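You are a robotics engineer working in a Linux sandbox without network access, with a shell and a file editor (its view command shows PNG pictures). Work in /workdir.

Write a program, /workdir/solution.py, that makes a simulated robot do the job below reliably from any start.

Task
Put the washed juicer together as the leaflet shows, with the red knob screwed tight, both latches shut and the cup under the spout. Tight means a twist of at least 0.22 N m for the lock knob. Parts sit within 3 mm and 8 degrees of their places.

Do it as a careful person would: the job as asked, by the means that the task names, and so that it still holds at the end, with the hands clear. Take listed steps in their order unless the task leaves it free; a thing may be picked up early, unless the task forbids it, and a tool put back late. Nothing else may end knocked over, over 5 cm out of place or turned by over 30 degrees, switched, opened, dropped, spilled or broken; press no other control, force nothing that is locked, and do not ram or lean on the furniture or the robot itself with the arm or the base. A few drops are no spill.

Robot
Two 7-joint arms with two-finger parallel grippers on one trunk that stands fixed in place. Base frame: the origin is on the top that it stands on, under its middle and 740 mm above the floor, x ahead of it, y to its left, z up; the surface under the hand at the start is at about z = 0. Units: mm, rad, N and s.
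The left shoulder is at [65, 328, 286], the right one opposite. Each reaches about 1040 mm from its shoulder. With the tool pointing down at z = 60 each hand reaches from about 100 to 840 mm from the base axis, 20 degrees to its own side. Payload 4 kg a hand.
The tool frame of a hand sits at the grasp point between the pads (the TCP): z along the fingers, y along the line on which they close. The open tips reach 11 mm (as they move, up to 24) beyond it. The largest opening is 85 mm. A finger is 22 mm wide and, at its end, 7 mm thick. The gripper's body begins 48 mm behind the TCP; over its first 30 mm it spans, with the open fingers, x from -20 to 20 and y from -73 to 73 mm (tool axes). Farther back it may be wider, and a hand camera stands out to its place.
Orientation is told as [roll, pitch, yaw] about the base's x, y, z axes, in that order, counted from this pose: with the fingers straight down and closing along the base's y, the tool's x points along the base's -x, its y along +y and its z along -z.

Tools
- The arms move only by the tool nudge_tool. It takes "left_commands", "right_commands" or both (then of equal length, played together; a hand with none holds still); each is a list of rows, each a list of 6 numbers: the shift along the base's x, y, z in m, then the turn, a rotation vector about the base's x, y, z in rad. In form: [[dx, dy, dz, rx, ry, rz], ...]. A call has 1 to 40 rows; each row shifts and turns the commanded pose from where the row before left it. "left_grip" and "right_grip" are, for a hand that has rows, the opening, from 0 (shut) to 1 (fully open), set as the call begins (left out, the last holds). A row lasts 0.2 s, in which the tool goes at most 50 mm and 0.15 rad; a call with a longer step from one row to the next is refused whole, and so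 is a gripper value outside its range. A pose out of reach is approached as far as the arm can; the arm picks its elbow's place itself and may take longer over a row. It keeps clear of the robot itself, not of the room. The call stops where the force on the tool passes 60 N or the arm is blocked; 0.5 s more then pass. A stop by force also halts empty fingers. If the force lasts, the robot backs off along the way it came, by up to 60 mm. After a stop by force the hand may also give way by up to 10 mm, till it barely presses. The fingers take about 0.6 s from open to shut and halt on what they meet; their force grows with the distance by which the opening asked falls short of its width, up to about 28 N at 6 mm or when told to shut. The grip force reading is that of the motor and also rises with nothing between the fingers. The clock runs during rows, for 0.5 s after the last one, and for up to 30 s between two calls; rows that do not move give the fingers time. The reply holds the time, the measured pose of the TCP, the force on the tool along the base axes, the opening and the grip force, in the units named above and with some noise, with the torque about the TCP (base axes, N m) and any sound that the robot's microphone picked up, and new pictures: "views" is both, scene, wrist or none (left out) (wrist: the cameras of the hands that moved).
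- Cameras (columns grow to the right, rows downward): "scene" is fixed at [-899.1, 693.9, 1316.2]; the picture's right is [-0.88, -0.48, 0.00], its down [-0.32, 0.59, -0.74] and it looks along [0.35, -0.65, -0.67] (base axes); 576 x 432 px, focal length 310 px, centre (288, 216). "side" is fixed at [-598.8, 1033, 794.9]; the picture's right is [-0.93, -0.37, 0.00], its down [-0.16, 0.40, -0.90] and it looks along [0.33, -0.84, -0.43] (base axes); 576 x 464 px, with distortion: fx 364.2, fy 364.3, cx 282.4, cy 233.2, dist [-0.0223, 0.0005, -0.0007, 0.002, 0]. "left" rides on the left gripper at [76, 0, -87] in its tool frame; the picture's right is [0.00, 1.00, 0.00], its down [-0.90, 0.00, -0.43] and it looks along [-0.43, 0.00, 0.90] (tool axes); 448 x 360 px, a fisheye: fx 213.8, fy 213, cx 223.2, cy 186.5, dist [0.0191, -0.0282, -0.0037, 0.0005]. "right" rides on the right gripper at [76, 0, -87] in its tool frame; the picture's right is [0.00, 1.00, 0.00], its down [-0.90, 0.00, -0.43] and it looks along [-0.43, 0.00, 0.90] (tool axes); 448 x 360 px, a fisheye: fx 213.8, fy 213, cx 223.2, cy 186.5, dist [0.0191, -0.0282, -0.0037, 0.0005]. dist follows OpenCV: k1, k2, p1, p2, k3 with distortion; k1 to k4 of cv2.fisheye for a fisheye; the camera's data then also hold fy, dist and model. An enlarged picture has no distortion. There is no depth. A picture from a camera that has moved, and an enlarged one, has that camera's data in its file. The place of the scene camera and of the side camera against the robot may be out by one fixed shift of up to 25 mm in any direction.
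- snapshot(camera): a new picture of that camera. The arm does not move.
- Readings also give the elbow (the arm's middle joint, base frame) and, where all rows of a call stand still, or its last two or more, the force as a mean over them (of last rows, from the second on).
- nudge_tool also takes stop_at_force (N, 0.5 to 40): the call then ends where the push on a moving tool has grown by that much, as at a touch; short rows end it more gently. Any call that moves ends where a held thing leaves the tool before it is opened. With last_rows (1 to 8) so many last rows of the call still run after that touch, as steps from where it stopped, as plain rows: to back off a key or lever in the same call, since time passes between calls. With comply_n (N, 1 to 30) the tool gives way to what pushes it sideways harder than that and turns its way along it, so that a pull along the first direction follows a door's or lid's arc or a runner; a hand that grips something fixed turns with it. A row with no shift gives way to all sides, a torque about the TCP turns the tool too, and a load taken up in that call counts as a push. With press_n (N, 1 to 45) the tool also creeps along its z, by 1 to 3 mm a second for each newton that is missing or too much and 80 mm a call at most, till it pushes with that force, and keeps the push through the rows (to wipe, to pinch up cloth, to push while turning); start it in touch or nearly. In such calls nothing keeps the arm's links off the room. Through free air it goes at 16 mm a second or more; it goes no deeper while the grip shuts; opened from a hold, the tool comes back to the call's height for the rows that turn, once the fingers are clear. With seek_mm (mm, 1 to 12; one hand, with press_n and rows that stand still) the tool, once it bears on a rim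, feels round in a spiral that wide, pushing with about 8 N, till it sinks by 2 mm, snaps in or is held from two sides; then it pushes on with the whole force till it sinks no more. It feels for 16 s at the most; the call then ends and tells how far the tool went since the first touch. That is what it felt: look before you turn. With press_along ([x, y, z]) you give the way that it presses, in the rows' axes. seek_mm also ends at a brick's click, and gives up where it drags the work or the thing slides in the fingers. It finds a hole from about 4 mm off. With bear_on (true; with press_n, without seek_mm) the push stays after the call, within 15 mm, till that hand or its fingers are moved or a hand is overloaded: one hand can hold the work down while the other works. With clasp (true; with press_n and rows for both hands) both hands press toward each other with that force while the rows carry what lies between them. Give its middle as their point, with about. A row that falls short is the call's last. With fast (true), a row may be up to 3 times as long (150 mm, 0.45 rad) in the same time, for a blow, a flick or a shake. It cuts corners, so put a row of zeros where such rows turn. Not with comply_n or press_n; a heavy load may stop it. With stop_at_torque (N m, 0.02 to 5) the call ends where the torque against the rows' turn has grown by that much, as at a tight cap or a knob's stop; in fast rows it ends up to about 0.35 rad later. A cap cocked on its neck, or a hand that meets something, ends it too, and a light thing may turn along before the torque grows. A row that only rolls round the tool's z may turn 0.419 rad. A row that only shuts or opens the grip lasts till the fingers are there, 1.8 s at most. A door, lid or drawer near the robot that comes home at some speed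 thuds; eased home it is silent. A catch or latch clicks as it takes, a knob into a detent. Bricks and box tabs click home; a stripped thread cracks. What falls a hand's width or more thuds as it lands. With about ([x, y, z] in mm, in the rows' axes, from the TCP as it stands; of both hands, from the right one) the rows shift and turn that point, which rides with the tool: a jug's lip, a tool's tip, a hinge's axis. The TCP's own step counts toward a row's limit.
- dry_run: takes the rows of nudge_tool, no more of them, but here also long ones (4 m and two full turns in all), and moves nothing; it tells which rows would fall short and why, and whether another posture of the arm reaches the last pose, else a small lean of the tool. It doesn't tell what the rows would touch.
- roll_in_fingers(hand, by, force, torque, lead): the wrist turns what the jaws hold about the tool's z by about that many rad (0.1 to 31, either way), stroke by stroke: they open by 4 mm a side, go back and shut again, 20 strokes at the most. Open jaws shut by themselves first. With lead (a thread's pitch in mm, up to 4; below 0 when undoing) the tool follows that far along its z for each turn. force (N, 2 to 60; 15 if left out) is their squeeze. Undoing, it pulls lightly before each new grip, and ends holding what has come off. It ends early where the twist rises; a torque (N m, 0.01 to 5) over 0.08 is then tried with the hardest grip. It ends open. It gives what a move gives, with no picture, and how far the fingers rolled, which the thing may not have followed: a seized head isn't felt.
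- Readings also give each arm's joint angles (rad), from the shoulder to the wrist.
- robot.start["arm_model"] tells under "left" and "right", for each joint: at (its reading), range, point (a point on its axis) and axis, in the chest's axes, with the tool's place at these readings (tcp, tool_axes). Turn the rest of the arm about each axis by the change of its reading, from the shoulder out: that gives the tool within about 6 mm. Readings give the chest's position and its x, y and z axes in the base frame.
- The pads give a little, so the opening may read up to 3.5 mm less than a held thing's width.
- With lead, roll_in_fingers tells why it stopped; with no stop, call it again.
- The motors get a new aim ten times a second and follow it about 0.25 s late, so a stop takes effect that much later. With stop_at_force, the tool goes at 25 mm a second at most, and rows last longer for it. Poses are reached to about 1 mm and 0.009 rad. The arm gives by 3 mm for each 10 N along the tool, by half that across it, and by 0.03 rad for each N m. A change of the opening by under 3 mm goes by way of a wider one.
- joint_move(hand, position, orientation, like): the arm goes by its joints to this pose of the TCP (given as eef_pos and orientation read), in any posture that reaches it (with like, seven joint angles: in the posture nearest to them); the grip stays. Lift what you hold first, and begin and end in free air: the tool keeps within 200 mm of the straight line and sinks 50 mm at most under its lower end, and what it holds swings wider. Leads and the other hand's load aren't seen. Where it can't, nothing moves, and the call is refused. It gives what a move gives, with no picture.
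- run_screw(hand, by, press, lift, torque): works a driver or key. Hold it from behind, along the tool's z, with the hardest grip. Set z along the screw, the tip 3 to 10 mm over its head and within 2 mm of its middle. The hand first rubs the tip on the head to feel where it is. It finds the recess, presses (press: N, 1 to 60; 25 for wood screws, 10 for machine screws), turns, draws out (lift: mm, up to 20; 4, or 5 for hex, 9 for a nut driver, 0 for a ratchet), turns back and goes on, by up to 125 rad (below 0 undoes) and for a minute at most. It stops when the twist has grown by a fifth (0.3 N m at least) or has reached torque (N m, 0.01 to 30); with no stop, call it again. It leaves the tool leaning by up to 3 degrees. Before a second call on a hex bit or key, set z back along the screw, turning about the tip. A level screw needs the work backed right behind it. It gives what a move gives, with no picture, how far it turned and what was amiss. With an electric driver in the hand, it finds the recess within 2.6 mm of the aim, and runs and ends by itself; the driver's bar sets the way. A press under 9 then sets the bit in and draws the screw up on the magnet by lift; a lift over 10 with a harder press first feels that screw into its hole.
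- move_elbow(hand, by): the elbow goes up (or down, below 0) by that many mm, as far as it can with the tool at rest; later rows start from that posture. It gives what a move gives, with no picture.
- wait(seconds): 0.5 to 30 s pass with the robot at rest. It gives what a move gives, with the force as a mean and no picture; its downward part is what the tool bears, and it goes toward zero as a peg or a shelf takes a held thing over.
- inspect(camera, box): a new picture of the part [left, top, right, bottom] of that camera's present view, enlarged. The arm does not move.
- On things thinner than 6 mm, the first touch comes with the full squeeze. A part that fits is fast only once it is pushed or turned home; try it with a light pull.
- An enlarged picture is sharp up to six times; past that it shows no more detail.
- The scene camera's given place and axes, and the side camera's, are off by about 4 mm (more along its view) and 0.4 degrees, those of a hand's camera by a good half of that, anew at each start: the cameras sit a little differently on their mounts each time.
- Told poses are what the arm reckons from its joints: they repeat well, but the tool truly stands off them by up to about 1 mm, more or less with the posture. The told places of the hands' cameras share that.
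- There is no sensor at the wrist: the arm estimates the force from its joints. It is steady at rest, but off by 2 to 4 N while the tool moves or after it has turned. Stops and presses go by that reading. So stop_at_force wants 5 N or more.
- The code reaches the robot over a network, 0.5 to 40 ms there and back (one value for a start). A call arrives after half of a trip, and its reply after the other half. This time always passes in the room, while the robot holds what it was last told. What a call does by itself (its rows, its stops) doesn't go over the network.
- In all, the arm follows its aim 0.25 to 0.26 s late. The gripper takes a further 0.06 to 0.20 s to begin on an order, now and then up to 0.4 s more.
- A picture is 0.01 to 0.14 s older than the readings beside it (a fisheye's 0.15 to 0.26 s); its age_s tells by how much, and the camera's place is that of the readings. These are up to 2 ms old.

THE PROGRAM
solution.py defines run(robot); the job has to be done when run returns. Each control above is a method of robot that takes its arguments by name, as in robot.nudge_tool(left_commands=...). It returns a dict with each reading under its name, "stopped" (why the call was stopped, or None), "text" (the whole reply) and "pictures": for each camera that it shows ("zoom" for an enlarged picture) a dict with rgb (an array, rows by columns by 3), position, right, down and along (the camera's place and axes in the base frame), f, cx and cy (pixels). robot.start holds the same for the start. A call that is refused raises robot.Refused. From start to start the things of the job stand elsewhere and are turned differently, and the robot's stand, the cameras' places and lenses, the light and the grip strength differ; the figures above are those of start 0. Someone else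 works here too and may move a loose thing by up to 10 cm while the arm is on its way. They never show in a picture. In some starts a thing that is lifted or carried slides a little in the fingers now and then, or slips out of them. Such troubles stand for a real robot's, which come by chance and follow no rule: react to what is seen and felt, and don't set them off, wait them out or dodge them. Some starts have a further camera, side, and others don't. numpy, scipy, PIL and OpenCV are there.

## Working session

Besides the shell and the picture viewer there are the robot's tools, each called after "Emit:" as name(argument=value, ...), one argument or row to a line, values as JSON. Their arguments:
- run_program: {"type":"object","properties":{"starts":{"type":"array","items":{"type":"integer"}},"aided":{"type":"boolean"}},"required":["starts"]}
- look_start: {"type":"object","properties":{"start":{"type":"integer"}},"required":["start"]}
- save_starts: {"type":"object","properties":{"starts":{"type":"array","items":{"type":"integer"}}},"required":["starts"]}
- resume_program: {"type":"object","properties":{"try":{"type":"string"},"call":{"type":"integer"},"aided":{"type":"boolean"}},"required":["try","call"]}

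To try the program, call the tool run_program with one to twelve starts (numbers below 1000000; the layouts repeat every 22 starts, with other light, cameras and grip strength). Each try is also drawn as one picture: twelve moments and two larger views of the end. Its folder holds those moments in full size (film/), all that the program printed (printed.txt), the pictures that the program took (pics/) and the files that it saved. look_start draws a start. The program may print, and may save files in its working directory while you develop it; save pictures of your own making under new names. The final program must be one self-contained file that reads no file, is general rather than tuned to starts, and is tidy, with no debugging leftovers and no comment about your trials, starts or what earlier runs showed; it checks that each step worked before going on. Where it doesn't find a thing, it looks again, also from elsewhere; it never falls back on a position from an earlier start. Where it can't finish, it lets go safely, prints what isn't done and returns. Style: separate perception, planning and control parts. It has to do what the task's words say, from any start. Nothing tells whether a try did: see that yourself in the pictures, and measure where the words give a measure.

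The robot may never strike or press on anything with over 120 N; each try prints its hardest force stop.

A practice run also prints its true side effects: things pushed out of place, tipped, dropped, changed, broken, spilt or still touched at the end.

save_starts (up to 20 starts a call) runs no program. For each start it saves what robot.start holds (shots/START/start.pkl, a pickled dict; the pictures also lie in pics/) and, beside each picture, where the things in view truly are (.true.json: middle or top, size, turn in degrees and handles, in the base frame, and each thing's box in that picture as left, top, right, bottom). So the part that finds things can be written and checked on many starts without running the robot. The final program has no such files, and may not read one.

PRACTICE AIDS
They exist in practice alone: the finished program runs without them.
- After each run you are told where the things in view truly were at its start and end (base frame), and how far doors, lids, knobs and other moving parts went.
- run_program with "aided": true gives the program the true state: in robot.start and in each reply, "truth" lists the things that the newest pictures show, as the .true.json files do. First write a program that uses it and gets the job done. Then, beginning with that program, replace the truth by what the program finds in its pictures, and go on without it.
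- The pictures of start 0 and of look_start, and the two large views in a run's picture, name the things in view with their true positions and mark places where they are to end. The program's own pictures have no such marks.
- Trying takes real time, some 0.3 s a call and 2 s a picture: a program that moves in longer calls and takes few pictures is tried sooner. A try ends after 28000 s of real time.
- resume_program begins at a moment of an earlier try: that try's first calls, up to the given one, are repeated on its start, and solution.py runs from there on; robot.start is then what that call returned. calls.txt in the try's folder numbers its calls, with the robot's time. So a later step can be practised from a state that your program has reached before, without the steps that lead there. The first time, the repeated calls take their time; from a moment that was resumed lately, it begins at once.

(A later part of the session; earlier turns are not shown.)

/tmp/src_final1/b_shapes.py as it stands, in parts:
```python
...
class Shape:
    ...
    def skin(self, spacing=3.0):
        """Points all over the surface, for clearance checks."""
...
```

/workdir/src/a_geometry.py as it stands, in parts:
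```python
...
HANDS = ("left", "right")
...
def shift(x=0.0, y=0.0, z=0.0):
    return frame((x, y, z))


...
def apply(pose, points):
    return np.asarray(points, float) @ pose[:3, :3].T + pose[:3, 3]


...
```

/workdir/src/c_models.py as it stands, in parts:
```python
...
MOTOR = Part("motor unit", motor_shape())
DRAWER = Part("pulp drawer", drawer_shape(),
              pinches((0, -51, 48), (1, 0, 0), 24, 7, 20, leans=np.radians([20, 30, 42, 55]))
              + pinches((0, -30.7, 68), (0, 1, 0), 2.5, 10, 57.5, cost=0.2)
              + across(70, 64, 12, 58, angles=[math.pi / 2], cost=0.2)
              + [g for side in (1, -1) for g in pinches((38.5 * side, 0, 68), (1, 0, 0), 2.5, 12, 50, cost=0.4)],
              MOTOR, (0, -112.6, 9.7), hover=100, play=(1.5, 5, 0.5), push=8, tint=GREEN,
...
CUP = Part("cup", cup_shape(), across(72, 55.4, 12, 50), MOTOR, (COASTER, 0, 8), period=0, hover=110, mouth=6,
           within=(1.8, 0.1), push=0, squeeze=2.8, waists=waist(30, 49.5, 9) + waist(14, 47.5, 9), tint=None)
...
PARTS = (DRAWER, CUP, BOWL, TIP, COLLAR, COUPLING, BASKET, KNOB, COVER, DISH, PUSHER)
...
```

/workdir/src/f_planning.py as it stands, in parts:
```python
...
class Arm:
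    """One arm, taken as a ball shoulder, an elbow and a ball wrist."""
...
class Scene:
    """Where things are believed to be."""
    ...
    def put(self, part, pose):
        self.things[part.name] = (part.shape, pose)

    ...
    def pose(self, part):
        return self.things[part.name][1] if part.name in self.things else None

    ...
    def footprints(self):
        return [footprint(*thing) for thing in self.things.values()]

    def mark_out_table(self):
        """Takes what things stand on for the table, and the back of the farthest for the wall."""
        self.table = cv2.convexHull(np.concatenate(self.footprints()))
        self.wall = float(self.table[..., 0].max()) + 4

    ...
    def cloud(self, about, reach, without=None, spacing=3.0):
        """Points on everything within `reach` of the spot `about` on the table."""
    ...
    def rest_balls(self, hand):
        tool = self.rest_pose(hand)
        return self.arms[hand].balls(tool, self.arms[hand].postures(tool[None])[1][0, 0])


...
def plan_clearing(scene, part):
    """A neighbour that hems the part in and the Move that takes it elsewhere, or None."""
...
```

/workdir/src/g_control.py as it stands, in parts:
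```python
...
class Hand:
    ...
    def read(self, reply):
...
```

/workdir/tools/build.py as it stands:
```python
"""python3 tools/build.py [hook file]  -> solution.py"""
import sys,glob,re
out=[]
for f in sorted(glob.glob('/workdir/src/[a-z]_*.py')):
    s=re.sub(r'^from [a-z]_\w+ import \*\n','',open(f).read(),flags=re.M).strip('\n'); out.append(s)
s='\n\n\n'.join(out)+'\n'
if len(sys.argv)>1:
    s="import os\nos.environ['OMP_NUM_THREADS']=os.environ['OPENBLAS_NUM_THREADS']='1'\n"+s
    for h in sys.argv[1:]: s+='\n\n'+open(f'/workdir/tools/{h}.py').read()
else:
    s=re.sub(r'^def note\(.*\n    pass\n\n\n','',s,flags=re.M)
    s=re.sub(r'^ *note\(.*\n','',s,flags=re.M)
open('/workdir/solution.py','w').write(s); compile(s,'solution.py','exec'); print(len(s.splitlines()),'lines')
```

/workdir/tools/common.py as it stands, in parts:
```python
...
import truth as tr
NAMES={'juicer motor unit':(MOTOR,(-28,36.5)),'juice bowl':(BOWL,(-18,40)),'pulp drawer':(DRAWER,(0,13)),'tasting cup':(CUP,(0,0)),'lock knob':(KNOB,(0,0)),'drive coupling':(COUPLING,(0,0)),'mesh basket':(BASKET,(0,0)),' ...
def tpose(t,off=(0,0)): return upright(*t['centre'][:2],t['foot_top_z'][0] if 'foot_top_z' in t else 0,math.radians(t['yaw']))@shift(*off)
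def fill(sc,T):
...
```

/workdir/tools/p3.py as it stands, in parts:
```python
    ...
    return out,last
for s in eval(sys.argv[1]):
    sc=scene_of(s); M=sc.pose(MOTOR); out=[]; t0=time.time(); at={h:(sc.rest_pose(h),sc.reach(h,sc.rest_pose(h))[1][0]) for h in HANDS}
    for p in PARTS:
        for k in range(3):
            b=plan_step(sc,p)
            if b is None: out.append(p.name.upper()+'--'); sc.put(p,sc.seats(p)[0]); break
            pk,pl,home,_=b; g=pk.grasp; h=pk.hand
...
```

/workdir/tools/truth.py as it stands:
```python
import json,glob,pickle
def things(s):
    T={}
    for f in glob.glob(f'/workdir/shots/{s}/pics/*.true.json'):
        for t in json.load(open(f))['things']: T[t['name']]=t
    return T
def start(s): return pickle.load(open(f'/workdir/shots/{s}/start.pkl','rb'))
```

```bash
cd /workdir; sed -n 140,620p src/f_planning.py
```

```text
    for a, b in zip(poses, poses[1:]):
        distance, angle = gap(a, b)
        count = max(1, math.ceil(max(distance, 320 * angle) / step))
        out += [between(a, b, (k + 1) / count) for k in range(count)]
    return np.array(out)


class Scene:
    """Where things are believed to be."""

    def __init__(self, arms):
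        self.arms = arms
        self.things = {"mast": (MAST, np.eye(4))}
        self.things.update({f"{hand} foot": (ARM_FOOT, shift(*arm.shoulder[:2])) for hand, arm in arms.items()})
        self.clutter = np.zeros((0, 3))
        self.table, self.wall = None, math.inf
        self.idle, self.busy = {}, None
        self.assembly = [MOTOR.name]

    def put(self, part, pose):
        self.things[part.name] = (part.shape, pose)

    def take(self, part):
        self.things.pop(part.name, None)
        self.assembly = [name for name in self.assembly if name != part.name]

    def pose(self, part):
        return self.things[part.name][1] if part.name in self.things else None

    def put_latch(self, side, angle):
        name = f"latch {side}"
        self.things[name] = (LATCH, self.pose(MOTOR) @ latch_pose(side, angle))
        self.assembly += [name] * (name not in self.assembly)

    def assembly_shape(self):
        """The juicer as built so far, in the motor unit's frame; without the cup, which nothing holds in its place."""
        back = inverse(self.pose(MOTOR))
        things = [self.things[name] for name in self.assembly if name != CUP.name]
        return functools.reduce(Shape.__add__, (shape.moved(back @ pose) for shape, pose in things))

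    def move(self, part, pose):
        """Corrects a part's pose; the motor unit takes along what is built on it."""
        change = pose @ inverse(self.pose(part))
        for name in self.assembly if part is MOTOR else [part.name]:
            shape, old = self.things[name]
            self.things[name] = (shape, frame((change @ old)[:3, 3], rot(rotvec((change @ old)[:3, :3]))))

    def all_but(self, names):
        return [thing for name, thing in self.things.items() if name not in names]

    def solids(self, about, without):
        """The triangles of the things around a spot, but for those named."""
        return np.concatenate([shape.solid(pose) for shape, pose in self.all_but(without)
                               if np.linalg.norm(pose[:2, 3] - about[:2]) < 330] + [np.zeros((0, 3, 3))])

    def seats(self, part):
        """The poses in which the part is home."""
        seat = self.pose(part.mate) @ part.seat
        return [upright(*seat[:3, 3], yaw_of(seat) + angle) for angle in part.turns()]

    def nearest_seat(self, part, pose):
        """The way of being home that is nearest to the pose."""
        seat = min(self.seats(part), key=lambda option: gap(option, pose)[1])
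        return seat if part.period else upright(*seat[:3, 3], yaw_of(pose))

    def loose(self):
        """The parts that are not built in yet."""
        return [part for part in PARTS if part.name not in self.assembly]

    def sweep(self, part):
        """Forgets the clutter that lies where the part turns out to be."""
        outline = footprint(*self.things[part.name])
        self.clutter = self.clutter[[cv2.pointPolygonTest(outline, spot[:2].tolist(), True) < -25 for spot in self.clutter]]

    def footprints(self):
        return [footprint(*thing) for thing in self.things.values()]

    def mark_out_table(self):
        """Takes what things stand on for the table, and the back of the farthest for the wall."""
        self.table = cv2.convexHull(np.concatenate(self.footprints()))
        self.wall = float(self.table[..., 0].max()) + 4

    def is_table(self, spot, margin):
        return cv2.pointPolygonTest(self.table, [*map(float, spot)], True) > margin

    def cloud(self, about, reach, without=None, spacing=3.0):
        """Points on everything within `reach` of the spot `about` on the table."""
        clouds = [self.clutter]
        for name, (shape, pose) in self.things.items():
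            if name != without and np.linalg.norm(pose[:2, 3] - about[:2]) < reach + 250:
                clouds.append(apply(pose, shape.skin(spacing if shape not in (LEAFLET.shape, MAST, ARM_FOOT) else 8.0)))
        cloud = np.concatenate(clouds)
        return cloud[np.linalg.norm(cloud[:, :2] - about[:2], axis=1) < reach].astype(np.float32)

    def obstacles(self, hand):
        """The mast and the other arm, as balls."""
        return np.concatenate([MAST_BALLS, self.idle[other_hand(hand)]])

    def reach(self, hand, tools):
        """For each tool pose: how awkward the best posture is (infinite if there is none), and that posture."""
        tools = np.asarray(tools).reshape(-1, 4, 4)
        _, first, index = np.unique(np.round(tools.reshape(-1, 16), 2) + 0.0, axis=0, return_index=True, return_inverse=True)
        cost, angles = map(np.concatenate, zip(*(self.arms[hand].options(tools[first[k:k + 200]], self.obstacles(hand))
                                                 for k in range(0, len(first), 200))))
        best = (index.ravel(), cost.argmin(1)[index.ravel()])
        return cost[best], angles[best]

    def posture_before(self, hand, tools):
        """The posture at the first tool pose that best serves the others too, or None."""
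        cost, angles = self.arms[hand].options(np.array(tools), self.obstacles(hand))
        total = cost[0] + np.minimum(cost[1:], 30).sum(0)
        return angles[0, total.argmin()] if np.isfinite(total.min()) else None

    def room(self, tools, opening):
        """For each tool pose, how far the hand behind its fingers keeps from the table and the wall."""
        corners = hand_corners(tools, opening)[:, 32:]
        return np.minimum(corners[..., 2].min(1) - 3, self.wall - corners[..., 0].max(1))

    def clearance(self, tools, opening, cloud, enough=FAR_ENOUGH):
        return np.minimum(hand_clearance(tools, opening, cloud, enough), self.room(tools, opening))

    def rest_pose(self, hand):
        arm = self.arms[hand]
        bearing = math.copysign(1.25, arm.shoulder[1])
        return frame((*(arm.shoulder + polar(380, bearing))[:2], 380), rot((0, 0, bearing + math.pi / 2)) @ TOOL_DOWN)

    def rest_balls(self, hand):
        tool = self.rest_pose(hand)
        return self.arms[hand].balls(tool, self.arms[hand].postures(tool[None])[1][0, 0])


class Transit:
    """A move from the tool pose `start` to `goal` that keeps `berth` clear. `load` is a cloud in the tool's frame."""

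    def __init__(self, scene, hand, start, goal, opening, load, berth):
        self.scene, self.hand, self.arm = scene, hand, scene.arms[hand]
        self.ends, self.opening, self.load, self.berth = np.array([start, goal]), opening, load, berth
        self.cloud = scene.cloud(self.ends[:, :3, 3].mean(0), gap(start, goal)[0] / 2 + 450, spacing=8.0)
        self.tree = cKDTree(self.cloud)
        self.at_ends = self.clearance(self.ends)

    def clearance(self, tools):
        free = self.scene.clearance(tools, self.opening, self.cloud)
        if self.load is not None:
            points = np.array([apply(tool, self.load) for tool in tools])
            near = self.tree.query(points, distance_upper_bound=FAR_ENOUGH)[0].min(1)
            free = np.minimum(free, np.minimum(near, points[..., 2].min(1)))
        return free

    def is_free(self, tools):
        """Whether the hand keeps well clear of everything, or near the ends as clear as it is there."""
        from_ends = np.linalg.norm(tools[:, None, :3, 3] - self.ends[:, :3, 3], axis=-1)
        needed = np.minimum((self.at_ends + 0.15 * from_ends).min(1) - 2, self.berth)
        return all((self.clearance(tools[k::5]) > needed[k::5]).all() for k in range(min(5, len(tools))))

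    def way(self, posture, last_posture):
        """The shortest free way as tool poses and the postures for them, or None."""
        for tools in sorted(ways(self.arm, *self.ends, last_posture[6] - posture[6]), key=way_length):
            cost, postures = self.scene.reach(self.hand, tools[1:])
            cost[-1], postures[-1] = 0, last_posture
            usable = np.flatnonzero(np.isfinite(cost))
            if (len(usable) == len(cost) - usable[0] and usable[0] <= 3
                    and np.abs(np.diff(postures[usable, 6])).max(initial=0) < 2 and self.is_free(glide(tools, 22))):
                return list(zip(tools[1:][usable], postures[usable]))
        return None

    def runs_straight(self, start, end):
        """Whether the joints may run evenly between two pairs of tool pose and posture."""
        shares = np.linspace(0, 1, 5 + int(np.abs(end[1] - start[1]).max() / 0.06))[:, None]
        tools, elbows = self.arm.forward(start[1] + shares * (end[1] - start[1]))
        places, chord = tools[:, :3, 3], start[0][:3, 3] + shares * (end[0][:3, 3] - start[0][:3, 3])
        places += (1 - shares) * (chord[0] - places[0]) + shares * (chord[-1] - places[-1])
        room = self.arm.room(tools, elbows, self.scene.obstacles(self.hand))
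        return (np.linalg.norm(places - chord, axis=1).max() < 130 and places[:, 2].min() > chord[:, 2].min() - 25
                and room.min() > min(room[0], room[-1], 25) - 4 and self.is_free(tools))


def way_length(way):
    steps = np.diff(way[:, :3, 3], axis=0)
    return np.linalg.norm(steps, axis=1).sum() + 0.3 * np.abs(steps[:, 2]).sum()


def ways(arm, start, goal, roll):
    """Ways that swing round the arm's foot, low or high and tight or wide, while the last joint turns by `roll`."""
    ends = (start, goal)
    bearings = np.array([arm.bearing(end[:3, 3]) for end in ends])
    radii = [np.linalg.norm(end[:2, 3] - arm.shoulder[:2]) for end in ends]
    yaws = np.array([yaw_of(end[:3, :3] @ TOOL_DOWN) for end in ends])
    leans = [rotvec(rot((0, 0, -yaw)) @ end[:3, :3] @ TOOL_DOWN) for yaw, end in zip(yaws, ends)]
    expected = bearings[1] - bearings[0] - arm.signs[6] * roll
    yaws[1] = yaws[0] + expected + wrap(yaws[1] - yaws[0] - expected)
    s = np.linspace(0, 1, 21)
    direct = [(None, 1.0)]
    raised = list(itertools.product((0, 50, 100, 170, 250), (0.2, 0.6)))
    turning = ((0, 1), (0.5, 1), (0, 0.5))
    for when, (rise, ramp), bulge, erect in itertools.product(turning, direct + raised, (0, 90, -90, 180, -180), (0, 1)):
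        if rise is None:
            u, z = s, np.interp(s, (0, 1), (start[2, 3], goal[2, 3]))
        else:
            top = max(start[2, 3], goal[2, 3]) + rise
            u = np.clip((s - 0.1) / 0.8, 0, 1) if ramp < 0.5 else s
            z = np.interp(s, (0, ramp, max(ramp, 0.8), 1), (start[2, 3], top, top, goal[2, 3]))
        arch = np.sin(math.pi * u)
        places = polar(np.interp(u, (0, 1), radii) + bulge * arch ** 0.7, np.interp(u, (0, 1), bearings), z)
        lean = (leans[0] + np.outer(u, leans[1] - leans[0])) * (1 - erect * arch ** 0.7)[:, None]
        way = np.tile(np.eye(4), (len(s), 1, 1))
        way[:, :3, 3] = places + (*arm.shoulder[:2], 0)
        way[:, :3, :3] = rot(np.outer(np.interp(u, when, yaws), UP)) @ rot(lean) @ TOOL_DOWN
        yield way


# ======================================================================================
# Planning, part 2: grasps
# ======================================================================================

PICK_LIFT = 95.0
CHANGE_OF_HANDS = 0.7
Pick = collections.namedtuple("Pick", "hand grasp opening lift")
Place = collections.namedtuple("Place", "target lead opening")
Meeting = collections.namedtuple("Meeting", "pose grasp opening release")
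Move = collections.namedtuple("Move", "pick place home meeting", defaults=[None])


def tightness(clearance):
    return max(4 * math.exp(-clearance / 2.5) - 0.17, 0) if clearance > 0.7 else math.inf


def best_opening(scene, tools, grasp, spares, around):
    """The cost and the opening with which the fingers best pass along `tools`."""
    best = (math.inf, FULL_OPENING)
    for spare in sorted({min(spare, grasp.spare) for spare in spares}, reverse=True):
        free = scene.clearance(tools[:1], grasp.width + spare, around, 11)[0] - 1
        if free > 0.7:
            free = min(free, scene.clearance(tools[1:], grasp.width + spare, around, 11).min() - 1)
        best = min(best, (tightness(min(free, spare / 2)), grasp.width + spare))
        if free > spare / 2 - 3 or free < 2 - spare / 2:
            break
    return best


def backed(tool, distances):
    return np.array([tool @ shift(z=-distance) for distance in distances])


def way_out(tool, far):
    """The poses in which the open hand leaves a part: back along the fingers, a little or `far`, then straight up."""
    back = backed(tool, (0, 10, 25, 45) if far else (0, 6))
    return np.array([*back, *(shift(z=z) @ back[-1] for z in (8, 20, 40, 65))])


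def letting_go(scene, grasp, target, lead, around):
    """The cost of bringing the hand in along `lead` and out again, and the opening to let go with."""
    tool = target @ grasp.tool
    if hand_corners([tool], grasp.width)[0, :, 2].min() < 0.7:
        return math.inf, FULL_OPENING
    cost, opening = best_opening(scene, way_out(tool, not grasp.fits), grasp, (16, 9, 5), around)
    if np.isfinite(cost) and len(lead) > 1:
        way_in = glide([shift(*offset) @ tool for offset in lead] + [tool], 18)
        cost += tightness(scene.clearance(way_in, grasp.width, around, 11).min() - 1)
    return cost, opening


def fallen_grasps(part, pose):
    """Pinches from above on a part that does not stand upright."""
    grasps = []
    for centre, closing, width, bite in part.waists:
        closing = pose[:3, :3] @ closing
        if abs(closing[2]) < 0.3:
            along = closing * closing[2] - UP
            grasps += pinches(apply(pose, centre), closing, width, bite, 2.0, cost=10 * closing[2] ** 2, along=along)
    own = apply(pose, part.shape.skin())
    return makeshift(grasp._replace(tool=inverse(pose) @ grasp.tool) for grasp in grasps
                     if hand_clearance([grasp.tool], grasp.width + 5, own, 1.0)[0] > 0.5
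                     and hand_corners([grasp.tool], grasp.width)[..., 2].min() > 0.7)


def likeness(grasp, other):
    distance, angle = gap(grasp.tool, other.tool)
    return 1.3 * math.exp(-(distance / 20) ** 2 - (angle / 0.6) ** 2)


class Handling:
    """Chooses how a part is taken from where it stands and brought to a target; it shuns grasps that `failed`."""

    def __init__(self, scene, part, pose, failed=()):
        self.scene, self.part, self.pose = scene, part, pose
        self.grasps = part.grasps if is_upright(pose) else fallen_grasps(part, pose)
        self.in_part = np.array([grasp.tool for grasp in self.grasps])
        self.around = scene.cloud(pose[:3, 3], 330, without=part.name)
        self.tree = cKDTree(scene.cloud(pose[:3, 3], 280, without=part.name, spacing=8.0))
        self._picks = {}
        tools = pose @ self.in_part
        self.lifts = np.stack([np.broadcast_to(UP, tools[:, :3, 2].shape), -tools[:, :3, 2]], 1) * PICK_LIFT
        self.pick_cost, self.pick_roll = {}, {}
        own = np.array([grasp.cost + sum(likeness(grasp, other) for other in failed) for grasp in self.grasps])
        for hand in HANDS:
            low, angles = scene.reach(hand, tools)
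            above = np.repeat(tools[:, None], 2, 1)
            above[..., :3, 3] += self.lifts
            high = scene.reach(hand, above)[0].reshape(-1, 2)
            self.pick_cost[hand] = (low[:, None] + high) / 2 + own[:, None] + (0, 0.05)
            self.pick_cost[hand] += CHANGE_OF_HANDS * (hand != scene.busy)
            self.pick_roll[hand] = angles[:, 6]

    def pick(self, index, way):
        """The cost and the opening for one grasp, lifted straight up (way 0) or along the fingers."""
        if (index, way) not in self._picks:
            offsets = np.array([shift(*share * self.lifts[index, way]) for share in (0, 0.1, 0.22, 0.4, 0.65, 1)])
            tools = offsets @ self.pose @ self.in_part[index]
            cost, opening = best_opening(self.scene, tools, self.grasps[index], (24, 16, 9, 5), self.around)
            if np.isfinite(cost):
                cost += self.scraping(offsets @ self.pose, self.tree)
            self._picks[index, way] = (cost, opening)
        return self._picks[index, way]

    def picks(self, most):
        """Up to `most` pairs of cost and Pick, cheapest first, of which no two are alike."""
        found = []
        for cost, hand, (index, way) in sorted((self.pick_cost[hand][at], hand, at) for hand in HANDS
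                                               for at in zip(*np.nonzero(np.isfinite(self.pick_cost[hand])))):
            grasp = self.grasps[index]
            if len(found) < most and all(hand != pick.hand or likeness(grasp, pick.grasp) < 1 or other > cost + 1.5
                                         for other, pick in found):
                extra, opening = self.pick(index, way)
                if np.isfinite(extra):
                    found.append((cost + extra, Pick(hand, grasp, opening, self.lifts[index, way])))
        return sorted(found, key=lambda entry: entry[0])

    def scraping(self, poses, tree):
        """The cost of the part's own way, which starts at rest."""
        points = np.array([apply(pose, self.part.shape.skin(8.0)) for pose in glide(poses)])
        free = tree.query(points, distance_upper_bound=FAR_ENOUGH)[0].min(1)
        return 0.0 if free.min() > min(free[0] - 1, 8) else tightness(free.min() - 4)

    def best(self, targets, leads, fitting=False):
        """The cheapest (cost, Pick, Place), or None.

        `leads` are (cost, shifts): the part passes those shifts from its target, in order, on its way in.
        """
        targets = np.asarray(targets)
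        tools = targets[None] @ self.in_part[:, None]
        around = self.scene.cloud(targets[0, :3, 3], 380, without=self.part.name)
        entries = []
        for hand, (number, (lead_cost, lead)) in itertools.product(HANDS, enumerate(leads)):
            low, angles = self.scene.reach(hand, tools)
            high = self.scene.reach(hand, shift(*lead[0]) @ tools)[0]
            roll = np.abs(angles[:, 6].reshape(tools.shape[:2]) - self.pick_roll[hand][:, None])
            cost = ((low + high) / 2).reshape(tools.shape[:2]) + 0.04 * roll + lead_cost
            cost = cost[..., None] + self.pick_cost[hand][:, None]
            cost[[fitting and not grasp.fits for grasp in self.grasps]] = np.inf
            entries += [(cost[at], hand, number, *at) for at in zip(*np.nonzero(np.isfinite(cost)))]
        best, places = None, {}
        for cost, hand, number, index, which, way in sorted(entries):
            if best is not None and cost >= best[0]:
                break
            lead, key = leads[number][1], (number, (np.round(tools[index, which], 1) + 0.0).tobytes())
            if key not in places:
                places[key] = letting_go(self.scene, self.grasps[index], targets[which], lead, around)
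            cost += places[key][0]
            if np.isfinite(cost) and (best is None or cost < best[0]):
                pick_cost, opening = self.pick(index, way)
                if np.isfinite(pick_cost) and (best is None or cost + pick_cost < best[0]):
                    best = (cost + pick_cost, Pick(hand, self.grasps[index], opening, self.lifts[index, way]),
                            Place(targets[which], lead, places[key][1]))
        return best

    def relay(self, finish):
        """A move to a free spot on the table from which `finish(handling)` finds a good way home, or None."""
        best = None
        for spot in free_spots(self.scene, self.part, self.pose[:3, 3])[:5]:
            stands = [upright(*spot, 0, a) @ shift(*-self.part.middle[:2]) for a in ALL_ROUND[::2]]
            for _ in range(3):
                first = self.best(stands, [(0.0, [UP * 70])])
                if first is None:
                    break
                second = finish(Handling(self.scene, self.part, first[2].target))
                if second is not None and (best is None or first[0] + second[0] < best[0]):
                    best = (first[0] + second[0], *first[1:])
                if not self.part.period or (second is not None and second[0] < 2.5):
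                    break
                stands = [stand for stand in stands if gap(stand, first[2].target)[1] > 0.6]
            if best is not None and best[0] < 5:
                break
        return best


def free_spots(scene, part, origin, hand=None):
    """Spots on the table where a part that comes from `origin`, in that hand, could stand; the best first."""
    motor = scene.pose(MOTOR)[:2, 3]
    grid = np.stack(np.meshgrid(np.arange(120, scene.wall - 120, 15), np.arange(-900, 900, 15)), -1).reshape(-1, 2)
    cloud = scene.cloud(motor, 2000, without=part.name, spacing=8.0)
    size = np.linalg.norm(part.shape.skin(8.0)[:, :2] - part.middle[:2], axis=1).max()
    room = cKDTree(cloud[:, :2]).query(grid)[0] - size
    cost = 4 * np.exp(-room / 22) + np.linalg.norm(grid - (motor + origin[:2]) / 2, axis=1) / 400
    nearest = min(HANDS, key=lambda name: np.linalg.norm(motor - scene.arms[name].shoulder[:2]))
    for name, arm in scene.arms.items():
        distance = np.linalg.norm(grid - arm.shoulder[:2], axis=1)
        awkward = np.maximum(np.maximum(330 - distance, distance - 580), 0) / 40
        cost += awkward if name in (nearest, hand) else 0.15 * np.minimum(awkward, 6)
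    spots = []
    for k in np.argsort(cost):
        if room[k] > 15 and scene.is_table(grid[k], 0.7 * size) and all(np.linalg.norm(grid[k] - spot) > 110 for spot in spots):
            spots.append(grid[k])
            if len(spots) == 6:
                break
    return spots


RELAY_COST = 2.5


def plan_step(scene, part, failed=()):
    """The next Move of a part on its way home, or None."""
    if not is_upright(scene.pose(part)):
        return plan_righting(scene, part, failed)
    motor = scene.pose(MOTOR)
    seats = scene.seats(part)
    leads = [(0.0, [UP * part.hover])]
    if part is DRAWER:
        leads = [((70 - run) / 40, [(0, -run, part.hover), (0, -run, 2.5)]) for run in (70, 45, 25, 8)]
    if part is TIP:
        leads = [(0.0, [(31, 0, part.hover), (31, 0, 0)])]
    leads = [(cost, np.array(shifts, float) @ motor[:3, :3].T) for cost, shifts in leads]
    if part is DRAWER:
        others = Scene(scene.arms)
        others.things = {name: thing for name, thing in scene.things.items() if name not in (MOTOR.name, part.name)}
        tree = cKDTree(others.cloud(motor[:3, 3], 450, spacing=8.0))
        leads = [(cost, lead) for cost, lead in leads[:-1]
                 if tree.query([apply(pose, part.shape.skin(8.0)) for pose in glide([shift(*s) @ seats[0] for s in lead] + seats)]
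                               )[0].min() > 9] + leads[-1:]

    def finish(handling):
        return handling.best(seats, leads, fitting=True)

    handling = Handling(scene, part, scene.pose(part), failed)
    direct = finish(handling)
    if direct is None or direct[0] > RELAY_COST + 2:
        relay = handling.relay(finish)
        if relay is not None and (direct is None or relay[0] + RELAY_COST < direct[0]):
            return Move(*relay[1:], False)
    return None if direct is None else Move(*direct[1:], True)


def plan_clearing(scene, part):
    """A neighbour that hems the part in and the Move that takes it elsewhere, or None."""
    tree = cKDTree(apply(scene.pose(part), part.shape.skin(8.0)))
    gaps = {other: tree.query(apply(scene.pose(other), other.shape.skin(8.0)))[0].min()
            for other in scene.loose() if other is not part and is_upright(scene.pose(other))}
    for other in sorted((other for other in gaps if gaps[other] < 45), key=gaps.get):
        relay = Handling(scene, other, scene.pose(other)).relay(lambda handling: (handling.picks(1) or [None])[0])
        if relay is not None:
            return other, Move(*relay[1:], False)
    return None


def plan_set_down(scene, hand, origin, part, grasp):
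    """Where a hand that comes from `origin` can put the part down, upright if the grasp allows; a Place or None."""
    attitude = frame(rotation=np.eye(3) if grasp.tool[2, 2] < -0.5 else TOOL_DOWN @ grasp.tool[:3, :3].T)
    lowest = apply(attitude, part.shape.triangles)[..., 2].min()
    attitude[:3, 3] = -np.r_[apply(attitude, part.middle)[:2], lowest]
    for spot in free_spots(scene, part, origin, hand):
        stands = np.array([upright(*spot, 0, a) @ attitude for a in ALL_ROUND])
        cost = scene.reach(hand, stands @ grasp.tool)[0] + scene.reach(hand, shift(z=70) @ stands @ grasp.tool)[0]
        around = scene.cloud(spot, 330, without=part.name)
        for k in np.argsort(cost)[:min(8, np.isfinite(cost).sum())]:
            tight, opening = letting_go(scene, grasp, stands[k], [UP * 70], around)
            if np.isfinite(tight):
                return Place(stands[k], [UP * 70], opening)
    return None


MEETING_SPOTS = ((400, 0, 400), (480, 0, 430))
ATTITUDES = Rotation.random(500, random_state=1).as_matrix()
HAND_OVER_RUN = 90.0
LEVELLING_RUN = 55.0


def interlocks(part, given):
    """The grasps with which a second hand can take the part from a hand that holds it by `given`, with their costs."""
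    run, release = (0, 10, 25, 50), given.width + min(given.spare, 12)
    giver = apply(given.tool, hand_shape(round(given.width)).skin())
```

```bash
cd /workdir/tools; export OMP_NUM_THREADS=1 OPENBLAS_NUM_THREADS=1; cat > p9.py <<'EOF'
from common import *
import time,copy,re
src=open('p3.py').read()
exec(src[:src.index('for s in eval')])
ALL={s:tr.things(s) for s in range(22)}
def randomised(seed):
    rng=np.random.default_rng(seed); s=seed%22; T=copy.deepcopy(ALL[s]); my=T['juicer motor unit']['centre'][1]
    pool=[t['centre'][:2] for k,U in ALL.items() if abs(U['juicer motor unit']['centre'][1]-my)<160 for n,t in U.items() if n in NAMES and 'motor' not in n]
    st=tr.start(s); sc=Scene({h:Arm(st,h) for h in HANDS})
    fill(sc,{n:t for n,t in T.items() if n not in NAMES or 'motor' in n})
    for n in sorted((n for n in NAMES if 'motor' not in n and n in T),key=lambda n:-T[n]['size'][0]):
        part,off=NAMES[n]; tree=cKDTree(sc.cloud(np.zeros(3),3000,spacing=8.)[:,:2]); cupseat=(sc.pose(MOTOR)@CUP.seat)[:2,3]; drs=(sc.pose(MOTOR)@DRAWER.seat@shift(0,-40))[:2,3]
        for k in range(3000):
            c=np.array(pool[rng.integers(len(pool))])+rng.uniform(-40,40,2); t=dict(T[n],centre=[*c,0],yaw=rng.uniform(-180,180)); P=tpose(t,off)
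            pts=apply(P,part.shape.skin(8.))[:,:2]
            if tree.query(pts)[0].min()>19 and pts[:,0].max()<sc.wall-20 and np.linalg.norm(pts-cupseat,axis=1).min()>50 and np.linalg.norm(pts-drs,axis=1).min()>65 and all(cv2.pointPolygonTest(f,[*map(float,c)],False)<0 for f in sc.footprints()): break
        else: return None
        sc.put(part,P)
    sc.mark_out_table(); sc.idle={h:sc.rest_balls(h) for h in HANDS}; return sc
scene_of=randomised
body=src[src.index('for s in eval'):].replace("sc=scene_of(s);","sc=scene_of(s)\n    if sc is None: print(s,'no layout'); continue\n    P0={p.name:sc.pose(p)[:2,3].round() for p in PARTS};").replace("out.append(p.name.upper()+'--')","out.append(p.name.upper()+'--'+str(P0[p.name])+str(plan_clearing(sc,p) is not None))")
exec(body)
EOF
timeout 570 python3 p9.py "range(100,116)" 2>&1 | cut -c1-330
```

```text
100 dra r0 jj/j; cup r10 jj/jj; bow r0 j/jj; tip r10 jj/jj; col r10 jj/jj; cou r10 jj/jj; bas r20 jj/jj; kno r0 jjj/jj; cov r20 j/jj; dis r11 j/jj; pus l20 jj/jj | 15
101 dra r20 j/jj; cup r0 jj/j; bow r0 j/jj; tip l0 jjj/jj; col l10 jj/jj; cou r10 j/jj; bas r10 jj/jj; kno r10> jj/j; kno r0 j/jj; cov r0 j/jj; dis r11 j/jj; pus r20 jj/jj | 16
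102 dra r10 j/jj; cup r10 jj/jj; bow r0 jj/jj; tip l10 jjjj/jjj; col r20 j/jj; cou l20 jjj/jj; bas l20 jj/jj; kno l0 jj/jj; cov l0 jj/jjj; dis l11 jj/jj; pus l10 j/jj | 16
103 dra r0> j/jj; dra l30 jj/jj; cup r0 j/j; bow r10 jj/jj; tip l0> jj/j; tip r0 jj/jjj; col r10 j/jj; cou r10 jj/jj; bas r10 jj/jj; kno r0 jj/jj; cov r10 j/jjRRj; dis r11 j/jj; pus r30 jj/jj | 20
104 dra r20 jj/jj; cup r0 jj/jjj; bow r20 jRjj/jjj; tip r0 jj/j; col r30> jj/jjjj; col r10 j/jj; cou r10 jj/jj; bas r0 j/jj; kno l10> jjj/jj; kno r0 jjj/jj; cov r10 jj/jjj; dis r11 j/jj; pus r10 j/jj | 22
105 dra l0 jj/jRj; cup r30 j/jjj; bow r0 jj/jj; tip r0 j/jj; col r10 jj/jj; cou r10 jj/jj; bas r0 j/jj; kno r0 j/jj; cov r0 j/jj; dis r11 jjjj/jj; pus r0 j/jj | 17
106 dra r0 j/jj; cup r10 j/jj; bow r10 j/jj; tip l0 jj/jj; col l10 jj/jj; cou l10 jj/jj; bas r20 j/jj; kno r0 jj/jj; cov r0 j/jj; dis r11 j/jj; pus r0 jj/jj | 12
107 dra l10 jj/jjjj; cup r0 jj/jj; bow r0 j/jj; tip r42> jjj/jjjj; tip r0 j/j; col r0 jj/jj; cou r10 j/jj; bas r0 j/jj; kno r20> jj/j; kno r0 j/jj; cov r0 j/jj; dis r11 j/jj; pus r20 j/jj | 42
108 dra r10 jj/j; cup r10 j/j; bow r0 j/jj; tip r10 jj/jjRj; col r10 jRj/jj; cou r0 jj/jj; bas r0 jj/jj; kno r0 j/jj; cov r0 jj/jj; dis r15 jj/jj; pus r0 j/jj | 16
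109 dra r30 j/jj; cup r0 j/jj; bow r0 jj/jj; tip r0 jj/jj; col r0 jj/jj; cou r20 jj/jjj; bas r20 jj/jj; kno r0 jj/jj; cov r10 j/jjj; dis r11 jj/jj; pus r10 j/jj | 15
110 dra l0 j/jj; cup r10 j/j; bow r0 jjj/jj; tip r0 jj/j; col r0 j/jj; cou r20 jj/jj; bas l0 jj/jj; kno r0 jj/jj; cov r0 j/jjj; dis r11 jj/jj; pus r10 j/jj | 17
111 dra l20> j/j; dra r0 jj/jj; cup r10 j/jj; bow r10 jj/jj; tip r0 jj/j; col r10 j/jj; cou r10 jj/jj; bas l10 12jjj/jj; kno l0 jj/jj; cov l10 j/jj; dis l11 jj/jjj; pus l10 jj/jj | 20
112 dra r20 j/jj; cup r0 jj/jj; bow r10 jjj/jj; tip l0> jj/j; tip r0 jj/jj; col r0 jj/jj; cou r0 jj/jj; bas r10 jj/jj; kno r0 j/jj; cov r20 j/jj; dis r11 jj/jj; pus r10 jj/jj | 16
113 dra r20 j/jj; cup r0 j/jjj; bow r0 j/jj; tip r0 jj/j; col l10 jj/jj; cou l10 jj/jj; bas l10 jj/jj; kno l0 jj/jj; cov l10 j/jj; dis r11 j/jj; pus r0 j/jj | 13
114 dra l0 jj/jjj; cup l20 j/jjj; bow r30 j/jjjj; tip r0 jj/jjjj; col r10 jj/jj; cou r10 jj/jj; bas r0 j/jj; kno r0 jj/jj; cov r0 j/j; dis r11 j/jj; pus r10 j/jj | 14
115 dra r10 jj/jRj; cup r0 j/jj; bow r10 j/jj; tip r10 jj/jj; col r10 jj/jj; cou l10 jjj/jjj; bas l0 jj/jjj; kno l0 j/jj; cov l10 j/jjjjjjRj; dis l11 jj/jj; pus l30 j/jj | 16
```

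```bash
cd /workdir; python3 tools/build.py; diff solution.py tools/final1.py.txt; wc -l solution.py; cp solution.py tools/final2.py.txt; rm -rf /tmp/src_final2; cp -r src /tmp/src_final2; python3 -c "import solution; print('ok')"; python3 -m pyflakes solution.py 2>&1 | head
```

```text
2759 lines
1191,1192c1191,1192
<         behind_mast = (tools[:, 0, 3] < -20) & (tools[:, 1, 3] * np.sign(self.shoulder[1]) < 70)
<         cost[(margin < 0).any(-1) | (room < 5) | behind_mast[:, None]] = np.inf
---
>         inside_trunk = (tools[:, 0, 3] < self.shoulder[0] - 40) & (np.abs(tools[:, 1, 3]) < abs(self.shoulder[1]))
>         cost[(margin < 0).any(-1) | (room < 5) | inside_trunk[:, None]] = np.inf
2759 solution.py
ok
python3.13: No module named pyflakes
```

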